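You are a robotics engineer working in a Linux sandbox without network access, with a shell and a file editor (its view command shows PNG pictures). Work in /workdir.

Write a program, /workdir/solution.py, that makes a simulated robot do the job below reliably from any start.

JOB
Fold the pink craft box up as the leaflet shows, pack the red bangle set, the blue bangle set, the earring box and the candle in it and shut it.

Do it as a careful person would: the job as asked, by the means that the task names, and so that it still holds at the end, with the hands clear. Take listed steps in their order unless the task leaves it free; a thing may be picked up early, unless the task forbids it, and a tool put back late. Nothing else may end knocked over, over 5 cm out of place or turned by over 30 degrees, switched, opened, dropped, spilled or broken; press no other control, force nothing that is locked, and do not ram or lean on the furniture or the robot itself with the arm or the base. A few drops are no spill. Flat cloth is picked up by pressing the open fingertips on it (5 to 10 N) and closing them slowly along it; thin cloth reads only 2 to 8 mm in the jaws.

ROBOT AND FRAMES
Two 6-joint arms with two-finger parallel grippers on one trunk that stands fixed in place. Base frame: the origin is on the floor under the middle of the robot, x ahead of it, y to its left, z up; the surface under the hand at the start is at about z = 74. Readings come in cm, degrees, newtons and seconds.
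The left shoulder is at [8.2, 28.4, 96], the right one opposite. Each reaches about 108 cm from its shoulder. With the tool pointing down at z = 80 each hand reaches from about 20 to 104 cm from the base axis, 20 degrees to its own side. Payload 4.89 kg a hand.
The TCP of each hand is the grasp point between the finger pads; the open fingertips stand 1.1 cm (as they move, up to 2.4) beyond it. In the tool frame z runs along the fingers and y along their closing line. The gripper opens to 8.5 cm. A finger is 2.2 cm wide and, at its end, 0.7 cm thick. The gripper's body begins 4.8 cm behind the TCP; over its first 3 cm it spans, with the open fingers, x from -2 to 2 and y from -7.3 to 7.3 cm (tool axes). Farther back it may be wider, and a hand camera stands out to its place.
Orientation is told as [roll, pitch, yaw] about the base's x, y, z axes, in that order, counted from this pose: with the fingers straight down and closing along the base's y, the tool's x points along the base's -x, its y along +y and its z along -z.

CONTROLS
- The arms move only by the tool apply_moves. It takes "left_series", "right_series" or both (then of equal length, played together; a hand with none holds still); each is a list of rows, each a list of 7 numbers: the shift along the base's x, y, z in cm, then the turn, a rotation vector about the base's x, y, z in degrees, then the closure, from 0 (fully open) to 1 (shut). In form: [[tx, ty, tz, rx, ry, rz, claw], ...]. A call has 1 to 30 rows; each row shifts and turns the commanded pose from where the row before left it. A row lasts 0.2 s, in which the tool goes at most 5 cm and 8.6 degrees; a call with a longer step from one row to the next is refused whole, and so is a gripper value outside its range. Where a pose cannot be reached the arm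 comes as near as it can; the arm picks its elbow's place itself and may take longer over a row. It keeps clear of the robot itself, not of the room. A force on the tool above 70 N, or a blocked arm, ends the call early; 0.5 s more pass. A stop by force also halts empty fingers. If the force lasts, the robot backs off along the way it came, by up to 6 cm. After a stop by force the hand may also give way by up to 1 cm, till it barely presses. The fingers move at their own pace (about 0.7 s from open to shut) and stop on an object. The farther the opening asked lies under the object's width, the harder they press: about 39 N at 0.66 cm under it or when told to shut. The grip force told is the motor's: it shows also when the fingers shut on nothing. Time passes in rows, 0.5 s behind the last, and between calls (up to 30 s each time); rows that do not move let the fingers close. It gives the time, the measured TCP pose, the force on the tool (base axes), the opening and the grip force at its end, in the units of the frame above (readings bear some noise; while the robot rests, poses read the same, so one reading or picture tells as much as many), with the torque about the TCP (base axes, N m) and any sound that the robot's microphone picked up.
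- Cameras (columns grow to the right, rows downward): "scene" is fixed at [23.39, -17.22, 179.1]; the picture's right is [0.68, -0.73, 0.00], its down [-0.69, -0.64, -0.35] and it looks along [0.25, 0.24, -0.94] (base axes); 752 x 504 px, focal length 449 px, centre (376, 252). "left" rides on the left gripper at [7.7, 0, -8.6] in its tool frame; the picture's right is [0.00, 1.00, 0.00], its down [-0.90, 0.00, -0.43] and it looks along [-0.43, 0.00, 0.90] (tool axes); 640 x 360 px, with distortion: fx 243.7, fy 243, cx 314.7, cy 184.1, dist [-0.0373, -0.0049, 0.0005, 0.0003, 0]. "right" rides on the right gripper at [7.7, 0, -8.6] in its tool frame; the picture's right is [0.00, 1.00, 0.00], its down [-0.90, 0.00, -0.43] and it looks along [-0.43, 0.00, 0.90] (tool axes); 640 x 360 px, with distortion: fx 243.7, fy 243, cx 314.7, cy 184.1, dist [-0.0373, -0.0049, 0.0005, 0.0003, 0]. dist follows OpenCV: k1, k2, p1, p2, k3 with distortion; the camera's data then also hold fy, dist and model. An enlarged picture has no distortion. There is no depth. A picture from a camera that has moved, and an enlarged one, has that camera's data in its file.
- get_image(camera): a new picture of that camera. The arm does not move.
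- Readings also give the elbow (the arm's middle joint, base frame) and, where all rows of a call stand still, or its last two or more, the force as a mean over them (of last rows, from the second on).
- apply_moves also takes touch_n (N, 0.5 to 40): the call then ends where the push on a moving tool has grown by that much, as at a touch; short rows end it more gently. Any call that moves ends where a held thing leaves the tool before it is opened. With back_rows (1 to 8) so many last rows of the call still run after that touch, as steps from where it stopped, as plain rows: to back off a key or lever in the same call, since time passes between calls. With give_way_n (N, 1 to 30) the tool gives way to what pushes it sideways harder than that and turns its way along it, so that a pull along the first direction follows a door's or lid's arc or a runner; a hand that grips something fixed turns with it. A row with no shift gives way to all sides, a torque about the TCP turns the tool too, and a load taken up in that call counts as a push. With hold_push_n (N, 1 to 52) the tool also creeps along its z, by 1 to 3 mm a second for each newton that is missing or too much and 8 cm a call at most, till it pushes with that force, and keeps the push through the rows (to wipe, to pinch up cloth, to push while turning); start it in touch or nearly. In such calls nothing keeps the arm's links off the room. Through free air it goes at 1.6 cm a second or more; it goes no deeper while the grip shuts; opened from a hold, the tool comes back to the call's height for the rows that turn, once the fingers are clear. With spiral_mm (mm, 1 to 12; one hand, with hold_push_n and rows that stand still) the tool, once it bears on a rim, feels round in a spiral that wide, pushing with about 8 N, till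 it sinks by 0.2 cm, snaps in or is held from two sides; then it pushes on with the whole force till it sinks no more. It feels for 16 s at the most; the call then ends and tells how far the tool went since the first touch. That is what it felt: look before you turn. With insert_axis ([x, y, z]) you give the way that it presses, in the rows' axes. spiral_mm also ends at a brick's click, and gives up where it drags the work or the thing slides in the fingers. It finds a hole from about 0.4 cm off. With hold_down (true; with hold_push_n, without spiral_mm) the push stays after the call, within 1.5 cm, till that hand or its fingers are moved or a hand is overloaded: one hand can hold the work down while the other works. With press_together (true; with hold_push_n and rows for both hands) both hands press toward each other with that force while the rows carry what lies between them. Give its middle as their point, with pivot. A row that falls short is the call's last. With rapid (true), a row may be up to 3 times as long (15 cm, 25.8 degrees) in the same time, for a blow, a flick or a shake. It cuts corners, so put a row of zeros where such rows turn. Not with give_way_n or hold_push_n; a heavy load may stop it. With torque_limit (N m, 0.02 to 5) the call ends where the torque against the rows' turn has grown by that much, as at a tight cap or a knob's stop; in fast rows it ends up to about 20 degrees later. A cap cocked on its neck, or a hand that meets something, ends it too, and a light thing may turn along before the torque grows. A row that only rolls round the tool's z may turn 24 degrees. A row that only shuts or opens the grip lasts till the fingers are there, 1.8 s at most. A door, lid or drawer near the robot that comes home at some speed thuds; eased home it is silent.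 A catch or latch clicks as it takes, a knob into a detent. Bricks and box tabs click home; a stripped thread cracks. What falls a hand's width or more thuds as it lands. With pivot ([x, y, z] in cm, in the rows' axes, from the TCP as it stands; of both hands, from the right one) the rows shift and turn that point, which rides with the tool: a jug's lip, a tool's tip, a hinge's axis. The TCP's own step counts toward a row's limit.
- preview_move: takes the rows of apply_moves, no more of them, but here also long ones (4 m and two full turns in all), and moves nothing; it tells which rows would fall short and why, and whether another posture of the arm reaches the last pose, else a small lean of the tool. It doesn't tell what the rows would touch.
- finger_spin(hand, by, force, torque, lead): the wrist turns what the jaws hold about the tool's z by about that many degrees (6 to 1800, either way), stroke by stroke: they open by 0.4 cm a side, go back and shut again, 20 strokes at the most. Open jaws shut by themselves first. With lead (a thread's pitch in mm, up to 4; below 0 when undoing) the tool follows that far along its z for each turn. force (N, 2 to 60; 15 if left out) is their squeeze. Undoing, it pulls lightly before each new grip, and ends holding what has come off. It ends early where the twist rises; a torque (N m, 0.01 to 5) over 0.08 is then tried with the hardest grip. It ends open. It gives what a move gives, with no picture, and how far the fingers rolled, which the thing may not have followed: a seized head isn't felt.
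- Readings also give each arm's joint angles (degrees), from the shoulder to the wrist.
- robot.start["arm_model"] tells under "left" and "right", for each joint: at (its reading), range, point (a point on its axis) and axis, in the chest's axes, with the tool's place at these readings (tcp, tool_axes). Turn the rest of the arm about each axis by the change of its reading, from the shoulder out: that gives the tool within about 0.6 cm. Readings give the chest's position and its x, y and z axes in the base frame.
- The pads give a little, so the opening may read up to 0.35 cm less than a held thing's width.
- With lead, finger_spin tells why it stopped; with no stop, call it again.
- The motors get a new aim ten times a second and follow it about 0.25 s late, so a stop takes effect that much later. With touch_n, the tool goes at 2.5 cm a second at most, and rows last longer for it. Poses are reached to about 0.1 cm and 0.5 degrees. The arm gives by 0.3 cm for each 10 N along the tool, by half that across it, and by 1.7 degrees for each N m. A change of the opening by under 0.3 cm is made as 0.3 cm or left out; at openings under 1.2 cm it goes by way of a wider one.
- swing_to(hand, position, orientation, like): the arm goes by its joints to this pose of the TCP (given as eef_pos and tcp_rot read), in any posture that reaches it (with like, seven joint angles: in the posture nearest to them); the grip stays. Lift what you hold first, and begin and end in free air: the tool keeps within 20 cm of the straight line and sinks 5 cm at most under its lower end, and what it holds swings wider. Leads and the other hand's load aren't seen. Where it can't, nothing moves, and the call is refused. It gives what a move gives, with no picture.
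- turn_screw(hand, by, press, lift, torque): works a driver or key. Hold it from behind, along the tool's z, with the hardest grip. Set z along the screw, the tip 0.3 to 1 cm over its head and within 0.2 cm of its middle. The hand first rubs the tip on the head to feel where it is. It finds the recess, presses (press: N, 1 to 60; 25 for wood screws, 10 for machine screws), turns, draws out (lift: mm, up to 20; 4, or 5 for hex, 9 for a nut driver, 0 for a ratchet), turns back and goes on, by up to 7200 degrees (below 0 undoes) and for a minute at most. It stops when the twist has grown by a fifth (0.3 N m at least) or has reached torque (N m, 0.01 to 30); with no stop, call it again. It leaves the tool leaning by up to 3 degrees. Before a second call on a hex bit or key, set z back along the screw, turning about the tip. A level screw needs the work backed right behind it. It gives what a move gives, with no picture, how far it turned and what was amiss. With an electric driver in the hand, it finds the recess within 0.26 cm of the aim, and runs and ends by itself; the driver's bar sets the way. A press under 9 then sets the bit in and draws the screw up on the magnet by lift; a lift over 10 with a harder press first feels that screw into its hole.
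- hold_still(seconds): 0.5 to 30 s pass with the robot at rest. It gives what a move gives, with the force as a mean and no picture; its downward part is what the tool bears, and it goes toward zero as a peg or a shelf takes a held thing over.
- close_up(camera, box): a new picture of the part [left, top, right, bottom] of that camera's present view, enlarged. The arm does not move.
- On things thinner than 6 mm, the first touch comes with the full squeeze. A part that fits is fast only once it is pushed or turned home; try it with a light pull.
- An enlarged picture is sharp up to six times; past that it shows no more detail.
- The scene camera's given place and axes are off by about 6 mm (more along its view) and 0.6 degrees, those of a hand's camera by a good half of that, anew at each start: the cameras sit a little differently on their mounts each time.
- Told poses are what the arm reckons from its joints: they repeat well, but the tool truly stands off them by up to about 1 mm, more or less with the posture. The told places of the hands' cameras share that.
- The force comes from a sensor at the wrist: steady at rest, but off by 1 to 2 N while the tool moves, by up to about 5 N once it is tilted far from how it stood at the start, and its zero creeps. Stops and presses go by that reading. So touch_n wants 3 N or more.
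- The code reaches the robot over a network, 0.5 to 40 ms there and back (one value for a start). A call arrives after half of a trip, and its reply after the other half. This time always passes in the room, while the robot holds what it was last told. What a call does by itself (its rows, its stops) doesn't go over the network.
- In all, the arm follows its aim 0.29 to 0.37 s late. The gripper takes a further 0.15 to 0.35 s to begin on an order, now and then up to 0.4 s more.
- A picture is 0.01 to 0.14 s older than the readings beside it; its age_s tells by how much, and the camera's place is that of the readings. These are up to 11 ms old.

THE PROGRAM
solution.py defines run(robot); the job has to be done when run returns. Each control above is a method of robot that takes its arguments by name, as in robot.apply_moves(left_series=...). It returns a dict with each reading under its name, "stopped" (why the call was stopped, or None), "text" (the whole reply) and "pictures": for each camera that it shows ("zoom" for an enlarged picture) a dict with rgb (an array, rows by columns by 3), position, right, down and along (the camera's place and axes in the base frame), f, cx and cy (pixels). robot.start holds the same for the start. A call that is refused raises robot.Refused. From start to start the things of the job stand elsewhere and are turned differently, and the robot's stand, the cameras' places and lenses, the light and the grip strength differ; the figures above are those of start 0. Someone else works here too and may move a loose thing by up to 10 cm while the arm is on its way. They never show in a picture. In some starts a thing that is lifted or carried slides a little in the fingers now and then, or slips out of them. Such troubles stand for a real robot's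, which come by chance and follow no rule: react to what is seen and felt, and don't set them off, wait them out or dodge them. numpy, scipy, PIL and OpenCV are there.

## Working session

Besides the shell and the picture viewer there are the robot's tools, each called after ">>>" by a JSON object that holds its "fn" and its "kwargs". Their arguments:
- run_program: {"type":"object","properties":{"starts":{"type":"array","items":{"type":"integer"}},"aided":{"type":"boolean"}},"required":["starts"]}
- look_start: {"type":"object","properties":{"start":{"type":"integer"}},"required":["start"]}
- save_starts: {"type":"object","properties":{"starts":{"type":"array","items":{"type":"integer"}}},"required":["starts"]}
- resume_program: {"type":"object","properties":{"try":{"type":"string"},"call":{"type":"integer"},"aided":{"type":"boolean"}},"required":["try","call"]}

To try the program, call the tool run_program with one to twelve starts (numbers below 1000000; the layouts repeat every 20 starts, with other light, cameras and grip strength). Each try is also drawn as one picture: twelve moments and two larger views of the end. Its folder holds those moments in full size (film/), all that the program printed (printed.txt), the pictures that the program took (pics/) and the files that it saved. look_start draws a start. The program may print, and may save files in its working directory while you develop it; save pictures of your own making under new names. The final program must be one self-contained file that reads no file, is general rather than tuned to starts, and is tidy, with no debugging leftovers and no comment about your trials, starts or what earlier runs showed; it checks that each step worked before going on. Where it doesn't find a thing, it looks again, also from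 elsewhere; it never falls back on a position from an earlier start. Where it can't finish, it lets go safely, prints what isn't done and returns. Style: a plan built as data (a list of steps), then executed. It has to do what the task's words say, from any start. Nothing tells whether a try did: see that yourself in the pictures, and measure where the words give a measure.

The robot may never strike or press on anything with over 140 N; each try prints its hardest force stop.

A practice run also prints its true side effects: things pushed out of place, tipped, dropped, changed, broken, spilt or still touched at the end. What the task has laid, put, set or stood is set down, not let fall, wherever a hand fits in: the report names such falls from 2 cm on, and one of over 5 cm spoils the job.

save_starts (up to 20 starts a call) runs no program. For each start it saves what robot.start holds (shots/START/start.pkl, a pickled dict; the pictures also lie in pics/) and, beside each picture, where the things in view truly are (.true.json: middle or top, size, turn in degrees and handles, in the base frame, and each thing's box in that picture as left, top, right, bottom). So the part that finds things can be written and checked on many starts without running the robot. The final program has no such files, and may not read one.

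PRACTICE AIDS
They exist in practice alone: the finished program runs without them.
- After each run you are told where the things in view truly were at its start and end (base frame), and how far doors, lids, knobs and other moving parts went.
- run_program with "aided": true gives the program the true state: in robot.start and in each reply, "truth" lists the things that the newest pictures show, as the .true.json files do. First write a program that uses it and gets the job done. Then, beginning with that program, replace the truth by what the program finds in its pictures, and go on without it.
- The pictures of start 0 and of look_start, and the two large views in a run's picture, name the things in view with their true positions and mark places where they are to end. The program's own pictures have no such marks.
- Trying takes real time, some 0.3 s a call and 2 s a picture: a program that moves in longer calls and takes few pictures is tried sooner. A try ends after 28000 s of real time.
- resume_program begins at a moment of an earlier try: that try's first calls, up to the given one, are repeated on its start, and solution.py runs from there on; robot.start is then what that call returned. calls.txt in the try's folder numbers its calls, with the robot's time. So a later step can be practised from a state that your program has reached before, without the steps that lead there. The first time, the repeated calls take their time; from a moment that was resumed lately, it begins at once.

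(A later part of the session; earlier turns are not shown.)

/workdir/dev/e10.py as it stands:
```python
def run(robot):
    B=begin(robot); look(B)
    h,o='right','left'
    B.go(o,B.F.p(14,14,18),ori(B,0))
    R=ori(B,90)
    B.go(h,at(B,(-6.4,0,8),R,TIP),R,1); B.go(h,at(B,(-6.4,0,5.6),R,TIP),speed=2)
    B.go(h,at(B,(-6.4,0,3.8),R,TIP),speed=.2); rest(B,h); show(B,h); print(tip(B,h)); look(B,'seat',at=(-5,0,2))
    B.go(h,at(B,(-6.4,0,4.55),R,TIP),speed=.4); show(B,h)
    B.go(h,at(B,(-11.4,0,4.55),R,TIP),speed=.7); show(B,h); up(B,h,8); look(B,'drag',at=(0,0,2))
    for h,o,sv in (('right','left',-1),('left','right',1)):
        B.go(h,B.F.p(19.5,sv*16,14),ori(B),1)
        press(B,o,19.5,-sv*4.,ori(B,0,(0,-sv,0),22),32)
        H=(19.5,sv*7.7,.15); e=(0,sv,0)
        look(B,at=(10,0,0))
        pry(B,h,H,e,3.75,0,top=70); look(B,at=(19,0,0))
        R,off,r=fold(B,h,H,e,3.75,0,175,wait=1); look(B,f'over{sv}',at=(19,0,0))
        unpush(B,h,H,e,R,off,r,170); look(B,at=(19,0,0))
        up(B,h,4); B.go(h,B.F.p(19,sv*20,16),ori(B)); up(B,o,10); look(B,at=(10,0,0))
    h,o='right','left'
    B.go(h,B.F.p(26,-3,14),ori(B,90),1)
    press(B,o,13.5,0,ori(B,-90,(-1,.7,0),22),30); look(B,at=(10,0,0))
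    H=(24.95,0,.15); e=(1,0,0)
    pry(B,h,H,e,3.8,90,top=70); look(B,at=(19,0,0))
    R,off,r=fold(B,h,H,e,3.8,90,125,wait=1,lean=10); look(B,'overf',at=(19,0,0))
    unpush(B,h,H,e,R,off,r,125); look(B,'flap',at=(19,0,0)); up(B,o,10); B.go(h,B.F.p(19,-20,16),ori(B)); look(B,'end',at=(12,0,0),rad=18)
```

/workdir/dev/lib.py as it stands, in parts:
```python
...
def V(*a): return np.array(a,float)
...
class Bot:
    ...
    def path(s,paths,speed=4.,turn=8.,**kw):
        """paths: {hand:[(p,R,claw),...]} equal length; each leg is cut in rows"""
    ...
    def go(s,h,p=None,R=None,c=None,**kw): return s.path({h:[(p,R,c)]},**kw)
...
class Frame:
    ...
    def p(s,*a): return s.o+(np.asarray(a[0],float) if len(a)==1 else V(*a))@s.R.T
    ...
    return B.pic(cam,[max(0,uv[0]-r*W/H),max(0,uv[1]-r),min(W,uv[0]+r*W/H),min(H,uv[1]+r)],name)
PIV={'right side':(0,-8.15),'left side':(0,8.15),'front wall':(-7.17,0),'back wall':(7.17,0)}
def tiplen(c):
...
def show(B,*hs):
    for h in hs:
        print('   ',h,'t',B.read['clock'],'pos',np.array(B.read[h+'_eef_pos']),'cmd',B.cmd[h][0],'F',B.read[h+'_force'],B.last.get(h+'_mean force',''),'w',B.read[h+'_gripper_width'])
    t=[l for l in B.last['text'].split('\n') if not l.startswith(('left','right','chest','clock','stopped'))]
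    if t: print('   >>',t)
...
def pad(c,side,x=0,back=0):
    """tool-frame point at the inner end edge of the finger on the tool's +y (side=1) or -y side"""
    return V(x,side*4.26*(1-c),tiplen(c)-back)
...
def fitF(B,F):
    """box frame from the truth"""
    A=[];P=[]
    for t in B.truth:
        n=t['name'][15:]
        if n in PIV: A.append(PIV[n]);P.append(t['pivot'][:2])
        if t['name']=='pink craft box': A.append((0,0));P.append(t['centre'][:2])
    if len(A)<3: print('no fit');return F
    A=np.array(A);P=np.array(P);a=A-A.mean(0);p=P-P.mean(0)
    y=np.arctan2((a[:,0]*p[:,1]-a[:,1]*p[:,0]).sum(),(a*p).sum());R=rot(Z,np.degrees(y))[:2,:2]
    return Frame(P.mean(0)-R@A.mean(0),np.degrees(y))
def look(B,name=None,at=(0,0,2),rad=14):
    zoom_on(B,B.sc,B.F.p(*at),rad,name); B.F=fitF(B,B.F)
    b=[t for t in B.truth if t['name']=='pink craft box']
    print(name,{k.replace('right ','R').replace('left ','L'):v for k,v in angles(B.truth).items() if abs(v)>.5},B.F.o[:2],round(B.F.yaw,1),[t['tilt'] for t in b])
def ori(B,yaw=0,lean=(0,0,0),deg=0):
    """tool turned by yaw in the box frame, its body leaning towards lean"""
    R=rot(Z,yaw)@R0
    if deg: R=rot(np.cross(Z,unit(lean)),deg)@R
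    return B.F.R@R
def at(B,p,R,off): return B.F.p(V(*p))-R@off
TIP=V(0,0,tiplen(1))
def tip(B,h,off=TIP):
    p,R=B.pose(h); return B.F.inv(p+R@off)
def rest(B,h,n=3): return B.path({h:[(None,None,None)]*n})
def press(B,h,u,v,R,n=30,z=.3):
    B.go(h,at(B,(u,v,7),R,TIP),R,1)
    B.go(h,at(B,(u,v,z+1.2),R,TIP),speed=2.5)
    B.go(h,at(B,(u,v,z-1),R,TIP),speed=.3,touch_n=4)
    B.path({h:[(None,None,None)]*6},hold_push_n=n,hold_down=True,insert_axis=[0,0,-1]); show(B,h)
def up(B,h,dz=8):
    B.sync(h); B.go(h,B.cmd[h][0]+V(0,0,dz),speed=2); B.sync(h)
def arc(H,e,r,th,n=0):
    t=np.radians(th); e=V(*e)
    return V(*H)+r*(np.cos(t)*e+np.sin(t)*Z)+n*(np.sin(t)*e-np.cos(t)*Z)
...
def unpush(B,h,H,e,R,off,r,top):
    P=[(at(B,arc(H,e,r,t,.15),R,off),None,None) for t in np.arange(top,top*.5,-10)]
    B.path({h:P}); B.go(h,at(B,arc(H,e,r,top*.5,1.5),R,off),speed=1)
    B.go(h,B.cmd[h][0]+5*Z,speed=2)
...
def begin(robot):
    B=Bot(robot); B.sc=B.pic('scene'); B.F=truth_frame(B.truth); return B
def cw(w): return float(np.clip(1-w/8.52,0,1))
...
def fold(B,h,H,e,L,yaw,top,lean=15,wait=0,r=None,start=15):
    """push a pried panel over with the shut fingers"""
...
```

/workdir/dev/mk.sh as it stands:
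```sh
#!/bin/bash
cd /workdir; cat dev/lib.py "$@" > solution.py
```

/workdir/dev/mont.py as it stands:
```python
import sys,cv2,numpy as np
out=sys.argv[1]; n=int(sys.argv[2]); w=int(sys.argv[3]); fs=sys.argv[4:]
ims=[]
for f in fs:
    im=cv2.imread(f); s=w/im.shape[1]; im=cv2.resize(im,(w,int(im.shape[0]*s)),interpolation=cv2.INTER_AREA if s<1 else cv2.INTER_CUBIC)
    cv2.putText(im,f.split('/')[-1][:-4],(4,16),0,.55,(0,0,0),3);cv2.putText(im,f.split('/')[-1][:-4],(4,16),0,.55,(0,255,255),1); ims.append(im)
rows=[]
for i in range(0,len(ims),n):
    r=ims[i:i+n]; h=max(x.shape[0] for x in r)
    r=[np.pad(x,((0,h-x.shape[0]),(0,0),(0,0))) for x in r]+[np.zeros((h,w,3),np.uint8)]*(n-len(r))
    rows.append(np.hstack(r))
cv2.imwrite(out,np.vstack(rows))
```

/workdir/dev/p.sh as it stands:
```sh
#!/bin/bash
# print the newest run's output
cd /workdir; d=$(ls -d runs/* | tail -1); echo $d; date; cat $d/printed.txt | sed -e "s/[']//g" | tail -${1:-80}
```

>>> {"fn": "resume_program", "kwargs": {"try": "runs/023_start5", "call": 189, "aided": true}}

```text
start 5: the program ran to its end; ended at 282 s after 37 calls; force stops 0; side effects: none; picture: runs/024_start5/film.png
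truly, at the start (base frame, cm): pink craft box middle [49.8, -9.0, 74.1], turned -87.0 degrees; bangle set middle [35.6, 11.1, 74.9], turned -89.0 degrees; pink craft box inside top [50.0, -9.0, 74.3], turned -87.0 degrees; bangle set middle [57.1, -31.7, 74.9], turned 58.0 degrees; earring box middle [67.0, 12.1, 74.9], turned -125.0 degrees; candle middle [45.9, -32.7, 74.9], turned 6.0 degrees; pearl coil middle [60.6, -48.4, 74.5], turned 170.0 degrees; pink craft box left back ear middle [58.5, 1.9, 74.1], turned to 0.0 degrees (shut 90.0, open 0.0); pink craft box left lid wing middle [67.8, 1.4, 74.1], turned to 0.0 degrees (shut 90.0, open 0.0); pearl coil middle [54.0, -48.4, 74.5], turned 40.0 degrees; pink craft box left side middle [49.2, 1.4, 74.1], turned to 0.0 degrees (shut 90.0, open 0.0); pearl coil middle [60.6, -55.0, 74.5], turned -80.0 degrees; pearl coil middle [54.0, -55.0, 74.5], turned -150.0 degrees; pearl coil middle [47.4, -48.4, 74.5], turned 110.0 degrees; pink craft box right back ear middle [59.8, -18.8, 74.1], turned to 0.0 degrees (shut 90.0, open 0.0); pink craft box back wall middle [59.2, -8.5, 74.1], turned to -0.0 degrees (shut 90.0, open 0.0)
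truly, at the end (base frame, cm): pink craft box middle [50.2, -9.1, 74.2], turned -86.0 degrees; bangle set middle [35.6, 11.1, 74.9], turned -89.0 degrees; pink craft box inside top [50.4, -9.1, 74.3], turned -86.0 degrees; bangle set middle [57.1, -31.7, 74.9], turned 58.0 degrees; earring box middle [67.0, 12.1, 74.9], turned -125.0 degrees; candle middle [45.9, -32.7, 74.9], turned 6.0 degrees; pink craft box wall top middle [43.4, -9.6, 78.6], turned to 92.6 degrees (shut 90.0, open 0.0); pink craft box inner wall middle [43.8, -9.6, 76.4], turned to 86.5 degrees (shut 90.0, open 0.0); pink craft box front wall middle [43.0, -9.6, 76.4], turned to 89.4 degrees (shut 90.0, open 0.0); pink craft box left front ear middle [43.0, -4.3, 76.4], turned to 89.6 degrees (shut 90.0, open 0.0); pink craft box left side middle [49.6, -1.0, 76.4], turned to 89.7 degrees (shut 90.0, open 0.0); pink craft box right side middle [50.8, -17.3, 76.4], turned to 89.7 degrees (shut 90.0, open 0.0); pink craft box left back ear middle [56.5, -3.1, 76.4], turned to 92.4 degrees (shut 90.0, open 0.0); pink craft box right back ear middle [57.4, -14.3, 76.4], turned to 90.3 degrees (shut 90.0, open 0.0); pink craft box back wall middle [59.6, -8.5, 74.2], turned to -0.1 degrees (shut 90.0, open 0.0); pink craft box lid middle [68.5, -7.9, 74.2], turned to 0.1 degrees (shut 90.0, open 0.0)
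truly, parts that move: pink craft box left back ear turns from 90 (shut) to 0 (open) degrees: 0 at the start, 0 to 92.5 on the way, 92.4 at the end; pink craft box left lid wing turns from 90 (shut) to 0 (open) degrees: 0 at the start, 0 to 0 on the way, 0 at the end; pink craft box left side turns from 90 (shut) to 0 (open) degrees: 0 at the start, 0 to 91.8 on the way, 89.7 at the end; pink craft box right back ear turns from 90 (shut) to 0 (open) degrees: 0 at the start, 0 to 90.3 on the way, 90.3 at the end; pink craft box back wall turns from 90 (shut) to 0 (open) degrees: -0 at the start, -0.2 to 1 on the way, -0.1 at the end; pink craft box wall top turns from 90 (shut) to 0 (open) degrees: 68.6 at the start, 68.3 to 93.7 on the way, 92.6 at the end; pink craft box inner wall turns from 90 (shut) to 0 (open) degrees: 111.4 at the start, 86.5 to 111.7 on the way, 86.5 at the end; pink craft box front wall turns from 90 (shut) to 0 (open) degrees: 90.5 at the start, 89.4 to 90.6 on the way, 89.4 at the end
None {'wall top': 71.7, 'inner wall': 106.9, 'front wall': 89.7, 'Rfront ear': 89.6, 'Lfront ear': 89.6, 'Lback ear': 92.5, 'Rback ear': 90.3, 'Rside': 91.9, 'Lside': 91.2} [50.26 -9.06] 4.5 [0]
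    right t 259.4 pos [ 43.74 -13.03  78.18] cmd [ 43.7  -13.08  78.11] F [-0.8, -0.9, 0.7] [-0.48, -0.72, 0.51] w 0.91
None {'wall top': 72.1, 'inner wall': 108.1, 'front wall': 89.9, 'Rside': 91.2, 'Lside': 89.5, 'Rback ear': 90.3, 'Lback ear': 92.5} [50.26 -9.06] 4.5 [0]
    left t 263.8 pos [43.2  -3.11 81.59] cmd [43.17 -3.1  81.24] F [-1.3, 0.7, 9.0] [-1.23, 0.87, 9.2] w 0.0
      {'right front ear': 89.6, 'wall top': 72.1, 'inner wall': 108.1, 'front wall': 89.9, 'right side': 90.2, 'left side': 88.4, 'right back ear': 90.3, 'left back ear': 92.5}
    left t 266.2 pos [43.24 -3.11 81.56] cmd [43.17 -3.1  80.74] F [-3.4, 1.9, 21.9] [-3.49, 2.14, 21.97] w 0.0
      {'right front ear': 89.8, 'wall top': 72.2, 'inner wall': 108.0, 'front wall': 90.3, 'left side': 88.4, 'right side': 89.6, 'right back ear': 90.3, 'left back ear': 92.5}
    left t 269.3 pos [43.25 -3.12 81.53] cmd [43.17 -3.1  80.24] F [-2.5, 2.7, 30.8] [-2.69, 2.54, 31.03] w 0.0
      {'right front ear': 89.8, 'wall top': 75.1, 'inner wall': 105.2, 'front wall': 90.4, 'left side': 88.6, 'right side': 89.4, 'right back ear': 90.3, 'left back ear': 92.5}
SOUND heard: click, click
    left t 271.7 pos [43.31 -3.12 81.46] cmd [43.17 -3.1  79.74] F [-4.3, 3.6, 42.9] [-4.4, 3.58, 42.9] w 0.0
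      {'right front ear': 90.0, 'wall top': 79.8, 'inner wall': 100.7, 'front wall': 90.5, 'left side': 88.8, 'right side': 89.4, 'right back ear': 90.3, 'left back ear': 92.5}
    left t 274.1 pos [43.35 -3.12 81.33] cmd [43.17 -3.1  79.74] F [-2.3, 3.1, 39.1] [-2.36, 3.0, 39.24] w 0.0
      {'wall top': 93.7, 'front wall': 90.6, 'inner wall': 86.9, 'left side': 89.7, 'right side': 89.7, 'right back ear': 90.3, 'left back ear': 92.5}
end {'wall top': 92.6, 'front wall': 89.4, 'inner wall': 86.5, 'Lside': 89.7, 'Rside': 89.7, 'Lback ear': 92.4, 'Rback ear': 90.3} [50.22 -9.12] 4.1 [0]
```

```bash
cd /workdir/runs/024_start5; python ../../dev/mont.py ../../pics/m.png 2 600 in0.png in1.png in2.png in3.png; tail -3 calls.txt
```

```text
224 282.0 s apply_moves
225 282.0 s get_image
226 282.0 s close_up
```

View /workdir/pics/m.png

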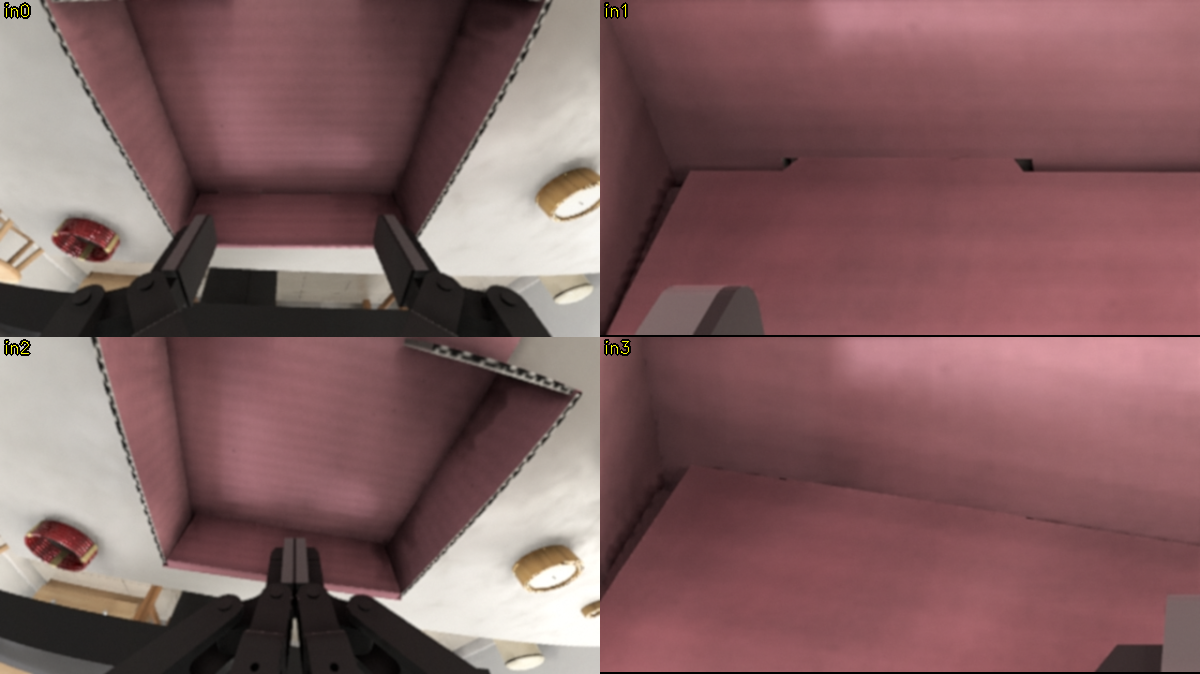

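```bash
cd /workdir && python - <<'EOF'
s=open('dev/e10.py').read()
a=s.index("    B.go(o,B.F.p(14,14,18)"); b=s.index("    for h,o,sv in")
s=s[:a]+'''    B.go(o,B.F.p(6,10,18),ori(B,-90)); B.go(o,B.F.p(14,14,18),ori(B,0))
    R=ori(B,90)
    B.go(h,at(B,(-6.85,0,8),R,TIP),R,cw(2.5)); B.go(h,at(B,(-6.85,0,2.5),R,TIP),speed=2); B.go(h,None,None,cw(.5)); rest(B,h)
    B.go(h,at(B,(-11.85,0,2.5),R,TIP),speed=1); B.go(h,None,None,cw(2.5)); rest(B,h); up(B,h,8); look(B,'drag',at=(0,0,2))
'''+s[b:]
s=s.replace("        look(B,at=(10,0,0))\n        pry","        look(B,at=(10,0,0)); look(B,at=(19,0,0))\n        pry")
open('dev/e10.py','w').write(s)
s=open('dev/lib.py').read()
s=s.replace("'back wall':(7.17,0)}","'back wall':(7.17,0),'lid':(11.66,0),'lid flap':(24.95,0),'left lid wing':(18.3,7.7),'right lid wing':(18.3,-7.7)}")
s=s.replace("if n in PIV: A.append","if n in PIV and t['pivot'][2]<74.4: A.append")
open('dev/lib.py','w').write(s)
EOF
sh dev/mk.sh dev/e10.py
```

```text
(no output)
```

>>> {"fn": "resume_program", "kwargs": {"try": "runs/024_start5", "call": 224, "aided": true}}

```text
start 5: the program ran to its end; ended at 438 s after 100 calls; force stops 0; side effects: none; picture: runs/025_start5/film.png
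truly, at the start (base frame, cm): pink craft box middle [49.8, -9.0, 74.1], turned -87.0 degrees; bangle set middle [35.6, 11.1, 74.9], turned -89.0 degrees; pink craft box inside top [50.0, -9.0, 74.3], turned -87.0 degrees; bangle set middle [57.1, -31.7, 74.9], turned 58.0 degrees; earring box middle [67.0, 12.1, 74.9], turned -125.0 degrees; candle middle [45.9, -32.7, 74.9], turned 6.0 degrees; pearl coil middle [60.6, -48.4, 74.5], turned 170.0 degrees; pink craft box left back ear middle [58.5, 1.9, 74.1], turned to 0.0 degrees (shut 90.0, open 0.0); pink craft box left lid wing middle [67.8, 1.4, 74.1], turned to 0.0 degrees (shut 90.0, open 0.0); pearl coil middle [54.0, -48.4, 74.5], turned 40.0 degrees; pink craft box left side middle [49.2, 1.4, 74.1], turned to 0.0 degrees (shut 90.0, open 0.0); pearl coil middle [60.6, -55.0, 74.5], turned -80.0 degrees; pearl coil middle [54.0, -55.0, 74.5], turned -150.0 degrees; pearl coil middle [47.4, -48.4, 74.5], turned 110.0 degrees; pink craft box right back ear middle [59.8, -18.8, 74.1], turned to 0.0 degrees (shut 90.0, open 0.0); pink craft box back wall middle [59.2, -8.5, 74.1], turned to -0.0 degrees (shut 90.0, open 0.0)
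truly, at the end (base frame, cm): pink craft box middle [45.4, -9.5, 74.2], turned -86.0 degrees; bangle set middle [35.6, 11.1, 74.9], turned -89.0 degrees; pink craft box inside top [45.5, -9.5, 74.3], turned -86.0 degrees; bangle set middle [57.1, -31.7, 74.9], turned 58.0 degrees; earring box middle [67.0, 12.1, 74.9], turned -125.0 degrees; candle middle [45.9, -32.7, 74.9], turned 6.0 degrees; pink craft box back wall middle [54.8, -8.9, 74.2], turned to -0.0 degrees (shut 90.0, open 0.0); pink craft box left back ear middle [51.7, -3.4, 76.4], turned to 92.3 degrees (shut 90.0, open 0.0); pink craft box right back ear middle [52.6, -14.7, 76.4], turned to 90.2 degrees (shut 90.0, open 0.0); pink craft box lid middle [63.7, -8.2, 74.1], turned to 0.0 degrees (shut 90.0, open 0.0); pink craft box left lid wing middle [63.4, -0.7, 75.8], turned to 96.6 degrees (shut 90.0, open 0.0); pink craft box right lid wing middle [64.6, -17.6, 74.3], turned to 6.5 degrees (shut 90.0, open 0.0); pink craft box lid flap middle [71.0, -7.7, 75.8], turned to 66.5 degrees (shut 90.0, open 0.0); pink craft box left side middle [44.8, -1.4, 76.4], turned to 89.3 degrees (shut 90.0, open 0.0); pink craft box right side middle [46.0, -17.7, 76.4], turned to 89.3 degrees (shut 90.0, open 0.0); pink craft box wall top middle [38.5, -10.0, 78.7], turned to 90.4 degrees (shut 90.0, open 0.0)
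truly, parts that move: pink craft box left back ear turns from 90 (shut) to 0 (open) degrees: 0 at the start, 0 to 92.5 on the way, 92.3 at the end; pink craft box left lid wing turns from 90 (shut) to 0 (open) degrees: 0 at the start, 0 to 172 on the way, 96.6 at the end; pink craft box left side turns from 90 (shut) to 0 (open) degrees: 0 at the start, 0 to 91.2 on the way, 89.3 at the end; pink craft box right back ear turns from 90 (shut) to 0 (open) degrees: 0 at the start, 0 to 90.3 on the way, 90.2 at the end; pink craft box back wall turns from 90 (shut) to 0 (open) degrees: -0 at the start, -0.2 to 0.1 on the way, -0 at the end; pink craft box wall top turns from 90 (shut) to 0 (open) degrees: 71.7 at the start, 71.7 to 93.7 on the way, 90.4 at the end; pink craft box inner wall turns from 90 (shut) to 0 (open) degrees: 106.9 at the start, 86.5 to 108.1 on the way, 88.7 at the end; pink craft box front wall turns from 90 (shut) to 0 (open) degrees: 89.7 at the start, 89.3 to 90.6 on the way, 89.3 at the end
6.4, 'Rback ear': 90.3, 'Lback ear': 92.4, 'Rside': 89.5, 'Lside': 89.5} [45.29 -9.5 ] 4.2 [0]
None {'Rlid wing': 6.4, 'Rback ear': 90.3, 'Lback ear': 92.4, 'Rside': 89.5, 'Lside': 89.5} [45.29 -9.5 ] 4.2 [0]
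STOP stopped in row 6 (left hand): the force on the tool changed by as much
table 0.12891040077015362
    left t 361.1 pos [64.11  0.3  76.19] cmd [64.14  0.08 76.22] F [-1.7, 8.1, 2.0]  w 6.12
    left t 366.4 pos [64.27 -1.83 79.49] cmd [64.3  -2.03 79.3 ] F [-2.8, 8.1, 6.6]  w 6.12
None {'Rlid wing': 6.4, 'Llid wing': 28.2, 'Rback ear': 90.2, 'Lback ear': 92.3, 'Rside': 89.5, 'Lside': 89.5} [45.34 -9.51] 4.1 [0]
    left t 381.9 pos [64.31 -1.69 76.94] cmd [64.33 -1.77 76.63] F [-1.3, 2.6, 7.2] [-1.31, 2.55, 7.38] w 0.0
over1 {'Llid wing': 172.0, 'Rlid wing': 6.4, 'Rback ear': 90.2, 'Lback ear': 92.3, 'Lside': 89.5, 'Rside': 89.5} [45.39 -9.51] 4.1 [0]
None {'Rlid wing': 6.4, 'Llid wing': 96.6, 'Rback ear': 90.2, 'Lback ear': 92.3, 'Rside': 89.4, 'Lside': 89.4} [45.39 -9.51] 4.1 [0]
None {'Rlid wing': 6.4, 'Rback ear': 90.2, 'Llid wing': 96.6, 'Lback ear': 92.3, 'Rside': 89.4, 'Lside': 89.4} [45.39 -9.51] 4.1 [0]
STOP stopped in row 5 (left hand): the force on the tool changed by as much
    left t 402.1 pos [58.05 -8.2  76.77] cmd [58.08 -8.19 76.93] F [-4.7, 3.8, 31.0] [-3.64, 3.09, 23.76] w 0.0
None {'Lback ear': 92.3, 'Rback ear': 90.2, 'Llid wing': 96.6, 'Rlid wing': 6.4, 'Lside': 89.4, 'Rside': 89.4} [45.39 -9.51] 4.1 [0]
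STOP stopped in row 8 (right hand): the force on the tool changed by as muc
table 0.05889766105910724
    right t 409.8 pos [71.07 -7.65 76.16] cmd [70.8  -7.68 76.15] F [6.6, 0.6, 0.3]  w 6.04
    right t 414.9 pos [68.95 -7.84 79.46] cmd [68.65 -7.83 79.28] F [5.1, 0.3, 4.2]  w 6.04
None {'lid flap': 29.2, 'Lback ear': 92.3, 'Rback ear': 90.2, 'Llid wing': 96.6, 'Rlid wing': 6.4, 'Lside': 89.4, 'Rside': 89.4} [45.39 -9.53] 4.2 [0]
    right t 427.9 pos [70.09 -7.7  78.61] cmd [69.95 -7.74 78.65] F [1.1, -0.8, 2.5] [1.07, -0.84, 2.66] w 0.0
overf {'lid flap': 121.0, 'Lback ear': 92.3, 'Rback ear': 90.2, 'Llid wing': 96.6, 'Rlid wing': 6.5, 'Lside': 89.3, 'Rside': 89.3, 'inner wall': 88.7} [45.39 -9.55] 4.2 [0]
flap {'lid flap': 66.5, 'Lback ear': 92.3, 'Rback ear': 90.2, 'Llid wing': 96.6, 'Rlid wing': 6.5, 'Lside': 89.3, 'Rside': 89.3} [45.39 -9.56] 4.1 [0]
end {'Lback ear': 92.3, 'Rback ear': 90.2, 'Llid wing': 96.6, 'Rlid wing': 6.5, 'lid flap': 66.5, 'Lside': 89.3, 'Rside': 89.3, 'wall top': 90.4} [45.39 -9.53] 4.2 [0]
```

```bash
cd /workdir && dev/p.sh | head -24 | sed -e "s/[LR]\(back\|front\) ear: [0-9.]*,\? \?//g"
```

```text
runs/025_start5
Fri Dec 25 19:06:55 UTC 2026
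None {wall top: 92.6, inner wall: 86.5, front wall: 89.4, Lside: 89.7, Rside: 89.7, } [50.22 -9.12] 4.1 [0]
drag {wall top: 90.6, front wall: 89.3, inner wall: 88.5, Lside: 89.7, Rside: 89.7, } [45.23 -9.49] 4.1 [0]
STOP stopped in row 6 (left hand): the force on the tool changed by as much
    left t 308.8 pos [64.29 -3.16 76.56] cmd [64.31 -3.17 76.73] F [-8.5, 3.4, 32.1] [-6.82, 3.24, 25.26] w 0.0
None {Lside: 89.7, Rside: 89.7} [45.24 -9.51] 4.1 [0]
None {Lside: 89.7, Rside: 89.7} [45.24 -9.51] 4.1 [0]
STOP stopped in row 6 (right hand): the force on the tool changed by as muc
table 0.05904355928068242
    right t 316.2 pos [ 65.34 -16.54  76.15] cmd [ 65.28 -16.26  76.15] F [0.1, -7.9, 0.5]  w 6.04
    right t 321.4 pos [ 65.15 -14.17  79.24] cmd [ 65.13 -14.15  79.23] F [-0.9, -0.3, -0.2]  w 5.93
None {Rlid wing: 6.6, Lside: 89.6, Rside: 89.6} [45.27 -9.5 ] 4.1 [0]
    right t 337.0 pos [ 65.16 -14.5   76.69] cmd [ 65.17 -14.46  76.63] F [-2.5, -0.6, 3.7] [-2.43, -0.42, 3.94] w 0.0
over-1 {Rlid wing: 6.4, Rside: 89.6, Lside: 89.6} [45.29 -9.51] 4.1 [0]
None {Rlid wing: 6.4, Lside: 89.6, Rside: 89.6} [45.29 -9.51] 4.1 [0]
None {Rlid wing: 6.4, Lside: 89.6, Rside: 89.6} [45.29 -9.47] 4.1 [0]
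STOP stopped in row 6 (right hand): the force on the tool changed by as muc
    right t 353.8 pos [ 65.09 -13.06  76.51] cmd [ 65.1  -13.02  76.65] F [-9.8, -0.6, 31.7] [-8.21, -0.51, 25.67] w 0.0
None {Rlid wing: 6.4, Rside: 89.5, Lside: 89.5} [45.29 -9.5 ] 4.2 [0]
None {Rlid wing: 6.4, Rside: 89.5, Lside: 89.5} [45.29 -9.5 ] 4.2 [0]
STOP stopped in row 6 (left hand): the force on the tool changed by as much
table 0.12891040077015362
    left t 361.1 pos [64.11  0.3  76.19] cmd [64.14  0.08 76.22] F [-1.7, 8.1, 2.0]  w 6.12
```

```bash
cd /workdir && tail -2 runs/025_start5/calls.txt && cat >> dev/lib.py <<'EOF'
def force(B,h):
    return B.F.R.T@V(*B.last.get(h+'_mean force',B.read[h+'_force']))
def pry3(B,h,H,e,L,yaw,top=60,n=13):
    c=.3; R=ori(B,yaw,e,4.5); side=np.sign((B.F.R@V(*e))@R[:,1]); off=pad(c,side); e=V(*e)
    out=arc(H,e,L+.8,0); out[2]=0
    B.go(h,at(B,out+7*Z,R,off),R,c)
    B.go(h,at(B,out+.7*Z,R,off),speed=2.5); f0=force(B,h)
    B.go(h,at(B,out-.5*Z,R,off),speed=.15,touch_n=3)
    z=tip(B,h,off)[2]-.03; H=V(H[0],H[1],z)
    r=L-.5
    for i in range(4):
        B.path({h:[(at(B,arc(H,e,r,0),R,off),None,None)]*2},speed=.4); f=(force(B,h)-f0)@e
        print('pre',r,f,(tip(B,h,off)-H)@e)
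        if f>n-2: break
        r-=(n-f)/20
    Lm=(tip(B,h,off)-H)@e; H=H+(Lm-L)*e; r-=Lm-L
    P=[(at(B,arc(H,e,r,t),R,off),None,None) for t in np.arange(5,top+1,5)]
    B.path({h:P}); print('end',force(B,h)-f0)
    B.go(h,at(B,arc(H,e,L+1.2,top-10),R,off),speed=.6)
def chain(b,t,ph=0):
    """lid hinge, flap hinge, lid direction and outer normal, flap direction and outer normal"""
    D=lambda a:V(np.cos(np.radians(a)),0,np.sin(np.radians(a)))
    Hl=V(7.17,0,.15)+4.49*D(b); return Hl,Hl+13.29*D(b+t),D(b+t),D(b+t-90),D(b+t+ph),D(b+t+ph-90)
EOF
cat > dev/e12.py <<'EOF'
def run(robot):
    B=begin(robot); look(B,at=(10,0,0))
    h,o,sv='right','left',-1
    B.go(h,B.F.p(19.5,sv*16,14),ori(B),1)
    press(B,o,19.5,-sv*3.,ori(B,-90,(0,-sv,0),22),38)
    H=(19.5,sv*7.7,.15); e=(0,sv,0)
    look(B,at=(19,0,0))
    pry3(B,h,H,e,3.75,0); look(B,at=(19,0,0))
    R,off,r=fold(B,h,H,e,3.75,0,175,wait=0); look(B,f'over{sv}',at=(19,0,0))
    unpush(B,h,H,e,R,off,r,170); look(B,at=(19,0,0))
    up(B,h,4); B.go(h,B.F.p(24,sv*10,14),ori(B,90)); up(B,o,10); look(B,at=(10,0,0))
    press(B,o,0,2,ori(B,-90,(-.3,1,0),25),25); look(B,at=(10,0,0))
    def P(b,t,a):
        Hl,Hf,d,n,df,nf=chain(b,t,a-b-t); R=ori(B,90,(1,0,0),90-a)
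        return at(B,Hf+1.6*df,R,TIP),R,None
    p,R,_=P(0,0,70); B.go(h,p-5*R[:,2],R,cw(3)); B.go(h,p,speed=1.5); B.go(h,None,None,1); rest(B,h); show(B,h)
    Q=[P(b,b/12,np.interp(b,[0,90],[70,135])) for b in np.arange(0,91,4.5)]
    B.path({h:Q[:11]}); show(B,h); look(B,'l45',at=(10,0,4))
    B.path({h:Q[11:]}); show(B,h); look(B,'l90',at=(10,0,4))
    B.path({h:Q[:10:-2]}); B.go(h,None,None,cw(4)); rest(B,h); p,R=B.cmd[h]; B.go(h,p-5*R[:,2],speed=2); look(B,'lfree',at=(10,0,4))
    up(B,o,10); B.go(o,B.F.p(-12,12,14),ori(B,0)); B.go(h,B.F.p(22,-14,22),ori(B,90)); look(B,'end',at=(8,0,4),rad=18)
EOF
sh dev/mk.sh dev/e12.py
```

```text
323 437.7 s apply_moves
324 437.7 s close_up
```

>>> {"fn": "resume_program", "kwargs": {"try": "runs/025_start5", "call": 323, "aided": true}}

```text
start 5: the program ran to its end; ended at 510 s after 53 calls; force stops 0; side effects: none; picture: runs/026_start5/film.png
truly, at the start (base frame, cm): pink craft box middle [49.8, -9.0, 74.1], turned -87.0 degrees; bangle set middle [35.6, 11.1, 74.9], turned -89.0 degrees; pink craft box inside top [50.0, -9.0, 74.3], turned -87.0 degrees; bangle set middle [57.1, -31.7, 74.9], turned 58.0 degrees; earring box middle [67.0, 12.1, 74.9], turned -125.0 degrees; candle middle [45.9, -32.7, 74.9], turned 6.0 degrees; pearl coil middle [60.6, -48.4, 74.5], turned 170.0 degrees; pink craft box left back ear middle [58.5, 1.9, 74.1], turned to 0.0 degrees (shut 90.0, open 0.0); pink craft box left lid wing middle [67.8, 1.4, 74.1], turned to 0.0 degrees (shut 90.0, open 0.0); pearl coil middle [54.0, -48.4, 74.5], turned 40.0 degrees; pink craft box left side middle [49.2, 1.4, 74.1], turned to 0.0 degrees (shut 90.0, open 0.0); pearl coil middle [60.6, -55.0, 74.5],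 turned -80.0 degrees; pearl coil middle [54.0, -55.0, 74.5], turned -150.0 degrees; pearl coil middle [47.4, -48.4, 74.5], turned 110.0 degrees; pink craft box right back ear middle [59.8, -18.8, 74.1], turned to 0.0 degrees (shut 90.0, open 0.0); pink craft box back wall middle [59.2, -8.5, 74.1], turned to -0.0 degrees (shut 90.0, open 0.0)
truly, at the end (base frame, cm): pink craft box middle [45.5, -9.6, 74.1], turned -86.0 degrees; bangle set middle [35.6, 11.1, 74.9], turned -89.0 degrees; pink craft box inside top [45.7, -9.6, 74.3], turned -86.0 degrees; bangle set middle [57.1, -31.7, 74.9], turned 58.0 degrees; earring box middle [67.0, 12.1, 74.9], turned -125.0 degrees; candle middle [45.9, -32.7, 74.9], turned 6.0 degrees; pink craft box wall top middle [38.7, -10.0, 78.7], turned to 90.3 degrees (shut 90.0, open 0.0); pink craft box right lid wing middle [61.6, -16.1, 82.1], turned to 93.1 degrees (shut 90.0, open 0.0); pink craft box left side middle [45.0, -1.4, 76.4], turned to 89.2 degrees (shut 90.0, open 0.0); pink craft box lid flap middle [67.3, -8.1, 86.1], turned to 54.7 degrees (shut 90.0, open 0.0); pink craft box front wall middle [38.4, -10.1, 76.4], turned to 89.3 degrees (shut 90.0, open 0.0); pink craft box inner wall middle [39.1, -10.0, 76.4], turned to 88.8 degrees (shut 90.0, open 0.0); pink craft box lid middle [61.8, -8.5, 80.5], turned to 0.2 degrees (shut 90.0, open 0.0); pink craft box left back ear middle [51.8, -3.5, 76.4], turned to 92.3 degrees (shut 90.0, open 0.0); pink craft box right side middle [46.1, -17.7, 76.4], turned to 89.2 degrees (shut 90.0, open 0.0); pink craft box right back ear middle [52.7, -14.7, 76.4], turned to 90.2 degrees (shut 90.0, open 0.0)
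truly, parts that move: pink craft box left back ear turns from 90 (shut) to 0 (open) degrees: 0 at the start, 0 to 92.4 on the way, 92.3 at the end; pink craft box left lid wing turns from 90 (shut) to 0 (open) degrees: 0 at the start, 0 to 172 on the way, 93.8 at the end; pink craft box left side turns from 90 (shut) to 0 (open) degrees: 0 at the start, 0 to 89.7 on the way, 89.2 at the end; pink craft box right back ear turns from 90 (shut) to 0 (open) degrees: 0 at the start, 0 to 90.3 on the way, 90.2 at the end; pink craft box back wall turns from 90 (shut) to 0 (open) degrees: -0 at the start, -0.2 to 88.6 on the way, 34.6 at the end; pink craft box wall top turns from 90 (shut) to 0 (open) degrees: 92.6 at the start, 90.3 to 92.6 on the way, 90.3 at the end; pink craft box inner wall turns from 90 (shut) to 0 (open) degrees: 86.5 at the start, 86.5 to 88.8 on the way, 88.8 at the end; pink craft box front wall turns from 90 (shut) to 0 (open) degrees: 89.4 at the start, 89.3 to 89.5 on the way, 89.3 at the end
 92.3, 'Rlid wing': 6.5, 'Rback ear': 90.2, 'Lside': 89.3, 'Rside': 89.3} [45.39 -9.53] 4.2 [0]
STOP stopped in row 6 (right hand): the force on the tool changed by as muc
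pre 3.25 10.622826528256905 3.5637982784629836
pre 3.131141326412845 13.293775330564012 3.5275154489877503
end [ 0.44 -6.35  2.2 ]
None {'Llid wing': 96.6, 'Rlid wing': 30.3, 'lid flap': 66.5, 'Lback ear': 92.3, 'Rback ear': 90.2, 'Rside': 89.3, 'Lside': 89.3} [45.43 -9.53] 4.2 [0]
    right t 469.6 pos [ 65.37 -14.35  76.9 ] cmd [ 65.34 -14.46  76.63] F [-1.6, -2.0, 6.5] [-1.42, -2.14, 6.68] w 0.0
over-1 {'Rlid wing': 171.9, 'Llid wing': 96.5, 'lid flap': 66.5, 'Rback ear': 90.2, 'Lback ear': 92.3, 'Rside': 89.2, 'Lside': 89.2} [45.48 -9.52] 4.0 [0]
None {'Llid wing': 96.5, 'lid flap': 66.5, 'Rlid wing': 93.1, 'Lback ear': 92.3, 'Rback ear': 90.2, 'Lside': 89.2, 'Rside': 89.2} [45.49 -9.53] 4.0 [0]
None {'Llid wing': 96.5, 'lid flap': 66.5, 'Rlid wing': 93.1, 'Lback ear': 92.3, 'Rback ear': 90.2, 'Lside': 89.2, 'Rside': 89.2} [45.49 -9.53] 4.2 [0]
STOP stopped in row 5 (left hand): the force on the tool changed by as much
    left t 487.0 pos [45.06 -6.61 76.91] cmd [45.07 -6.62 77.  ] F [-3.6, 2.3, 24.1] [-3.34, 2.22, 20.78] w 0.0
None {'Lside': 89.2, 'inner wall': 88.7, 'Lback ear': 92.3, 'wall top': 90.4, 'front wall': 89.3, 'Rback ear': 90.2, 'Rside': 89.2, 'Rlid wing': 93.1, 'lid flap': 66.5} [45.49 -9.52] 4.0 [0]
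    right t 492.4 pos [71.69 -7.69 77.9 ] cmd [71.73 -7.67 77.87] F [1.2, 1.2, 0.1] [0.95, 0.6, -0.1] w 0.29
    right t 495.2 pos [63.67 -8.3  91.14] cmd [63.69 -8.24 91.18] F [-0.3, -1.7, -2.2]  w 0.29
l45 {'lid flap': 52.5, 'Lside': 89.2, 'inner wall': 88.7, 'Lback ear': 92.3, 'wall top': 90.4, 'front wall': 89.3, 'lid': 10.9, 'back wall': 39.7, 'Rback ear': 90.2, 'Rside': 89.2} [45.5  -9.52] 4.1 [0]
    right t 497.8 pos [48.09 -9.45 94.57] cmd [48.12 -9.34 94.62] F [3.0, 1.3, -2.2]  w 0.29
l90 {'lid flap': 37.8, 'Lside': 89.2, 'inner wall': 88.8, 'Lback ear': 92.3, 'wall top': 90.3, 'front wall': 89.3, 'back wall': 88.6, 'lid': 9.4, 'Llid wing': 93.8, 'Rback ear': 90.2} [45.54 -9.58] 3.9 [0]
lfree {'Lside': 89.2, 'inner wall': 88.8, 'Lback ear': 92.3, 'wall top': 90.3, 'front wall': 89.3, 'back wall': 34.6, 'Rback ear': 90.2, 'Rside': 89.2, 'lid flap': 54.7} [45.54 -9.58] 3.9 [0]
end {'wall top': 90.3, 'Rlid wing': 93.1, 'Lside': 89.2, 'lid flap': 54.7, 'front wall': 89.3, 'inner wall': 88.8, 'Lback ear': 92.3, 'Rside': 89.2, 'Rback ear': 90.2} [45.54 -9.56] 3.8 [0]
```

```bash
cd /workdir && dev/p.sh | head -14 | sed -e "s/[LR]\(back\|front\) ear: [0-9.]*,\? \?//g"; cd runs/026_start5;  python ../../dev/mont.py ../../pics/m.png 2 700 l45.png l90.png lfree.png end.png; tail -2 calls.txt
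```

```text
runs/026_start5
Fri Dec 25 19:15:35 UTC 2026
None {Llid wing: 96.6, Rlid wing: 6.5, lid flap: 66.5, Lside: 89.3, Rside: 89.3, wall top: 90.4} [45.39 -9.53] 4.2 [0]
STOP stopped in row 5 (left hand): the force on the tool changed by as much
    left t 444.4 pos [64.51 -4.17 76.91] cmd [64.5  -4.16 76.99] F [-10.9, 3.6, 37.9] [-8.32, 3.08, 28.71] w 0.0
None {Llid wing: 96.6, lid flap: 66.5, Rlid wing: 6.5, Lside: 89.3, Rside: 89.3} [45.39 -9.53] 4.2 [0]
STOP stopped in row 6 (right hand): the force on the tool changed by as muc
pre 3.25 10.622826528256905 3.5637982784629836
pre 3.131141326412845 13.293775330564012 3.5275154489877503
end [ 0.44 -6.35  2.2 ]
None {Llid wing: 96.6, Rlid wing: 30.3, lid flap: 66.5, Rside: 89.3, Lside: 89.3} [45.43 -9.53] 4.2 [0]
    right t 469.6 pos [ 65.37 -14.35  76.9 ] cmd [ 65.34 -14.46  76.63] F [-1.6, -2.0, 6.5] [-1.42, -2.14, 6.68] w 0.0
over-1 {Rlid wing: 171.9, Llid wing: 96.5, lid flap: 66.5, Rside: 89.2, Lside: 89.2} [45.48 -9.52] 4.0 [0]
None {Llid wing: 96.5, lid flap: 66.5, Rlid wing: 93.1, Lside: 89.2, Rside: 89.2} [45.49 -9.53] 4.0 [0]
375 509.6 s apply_moves
376 509.6 s close_up
```

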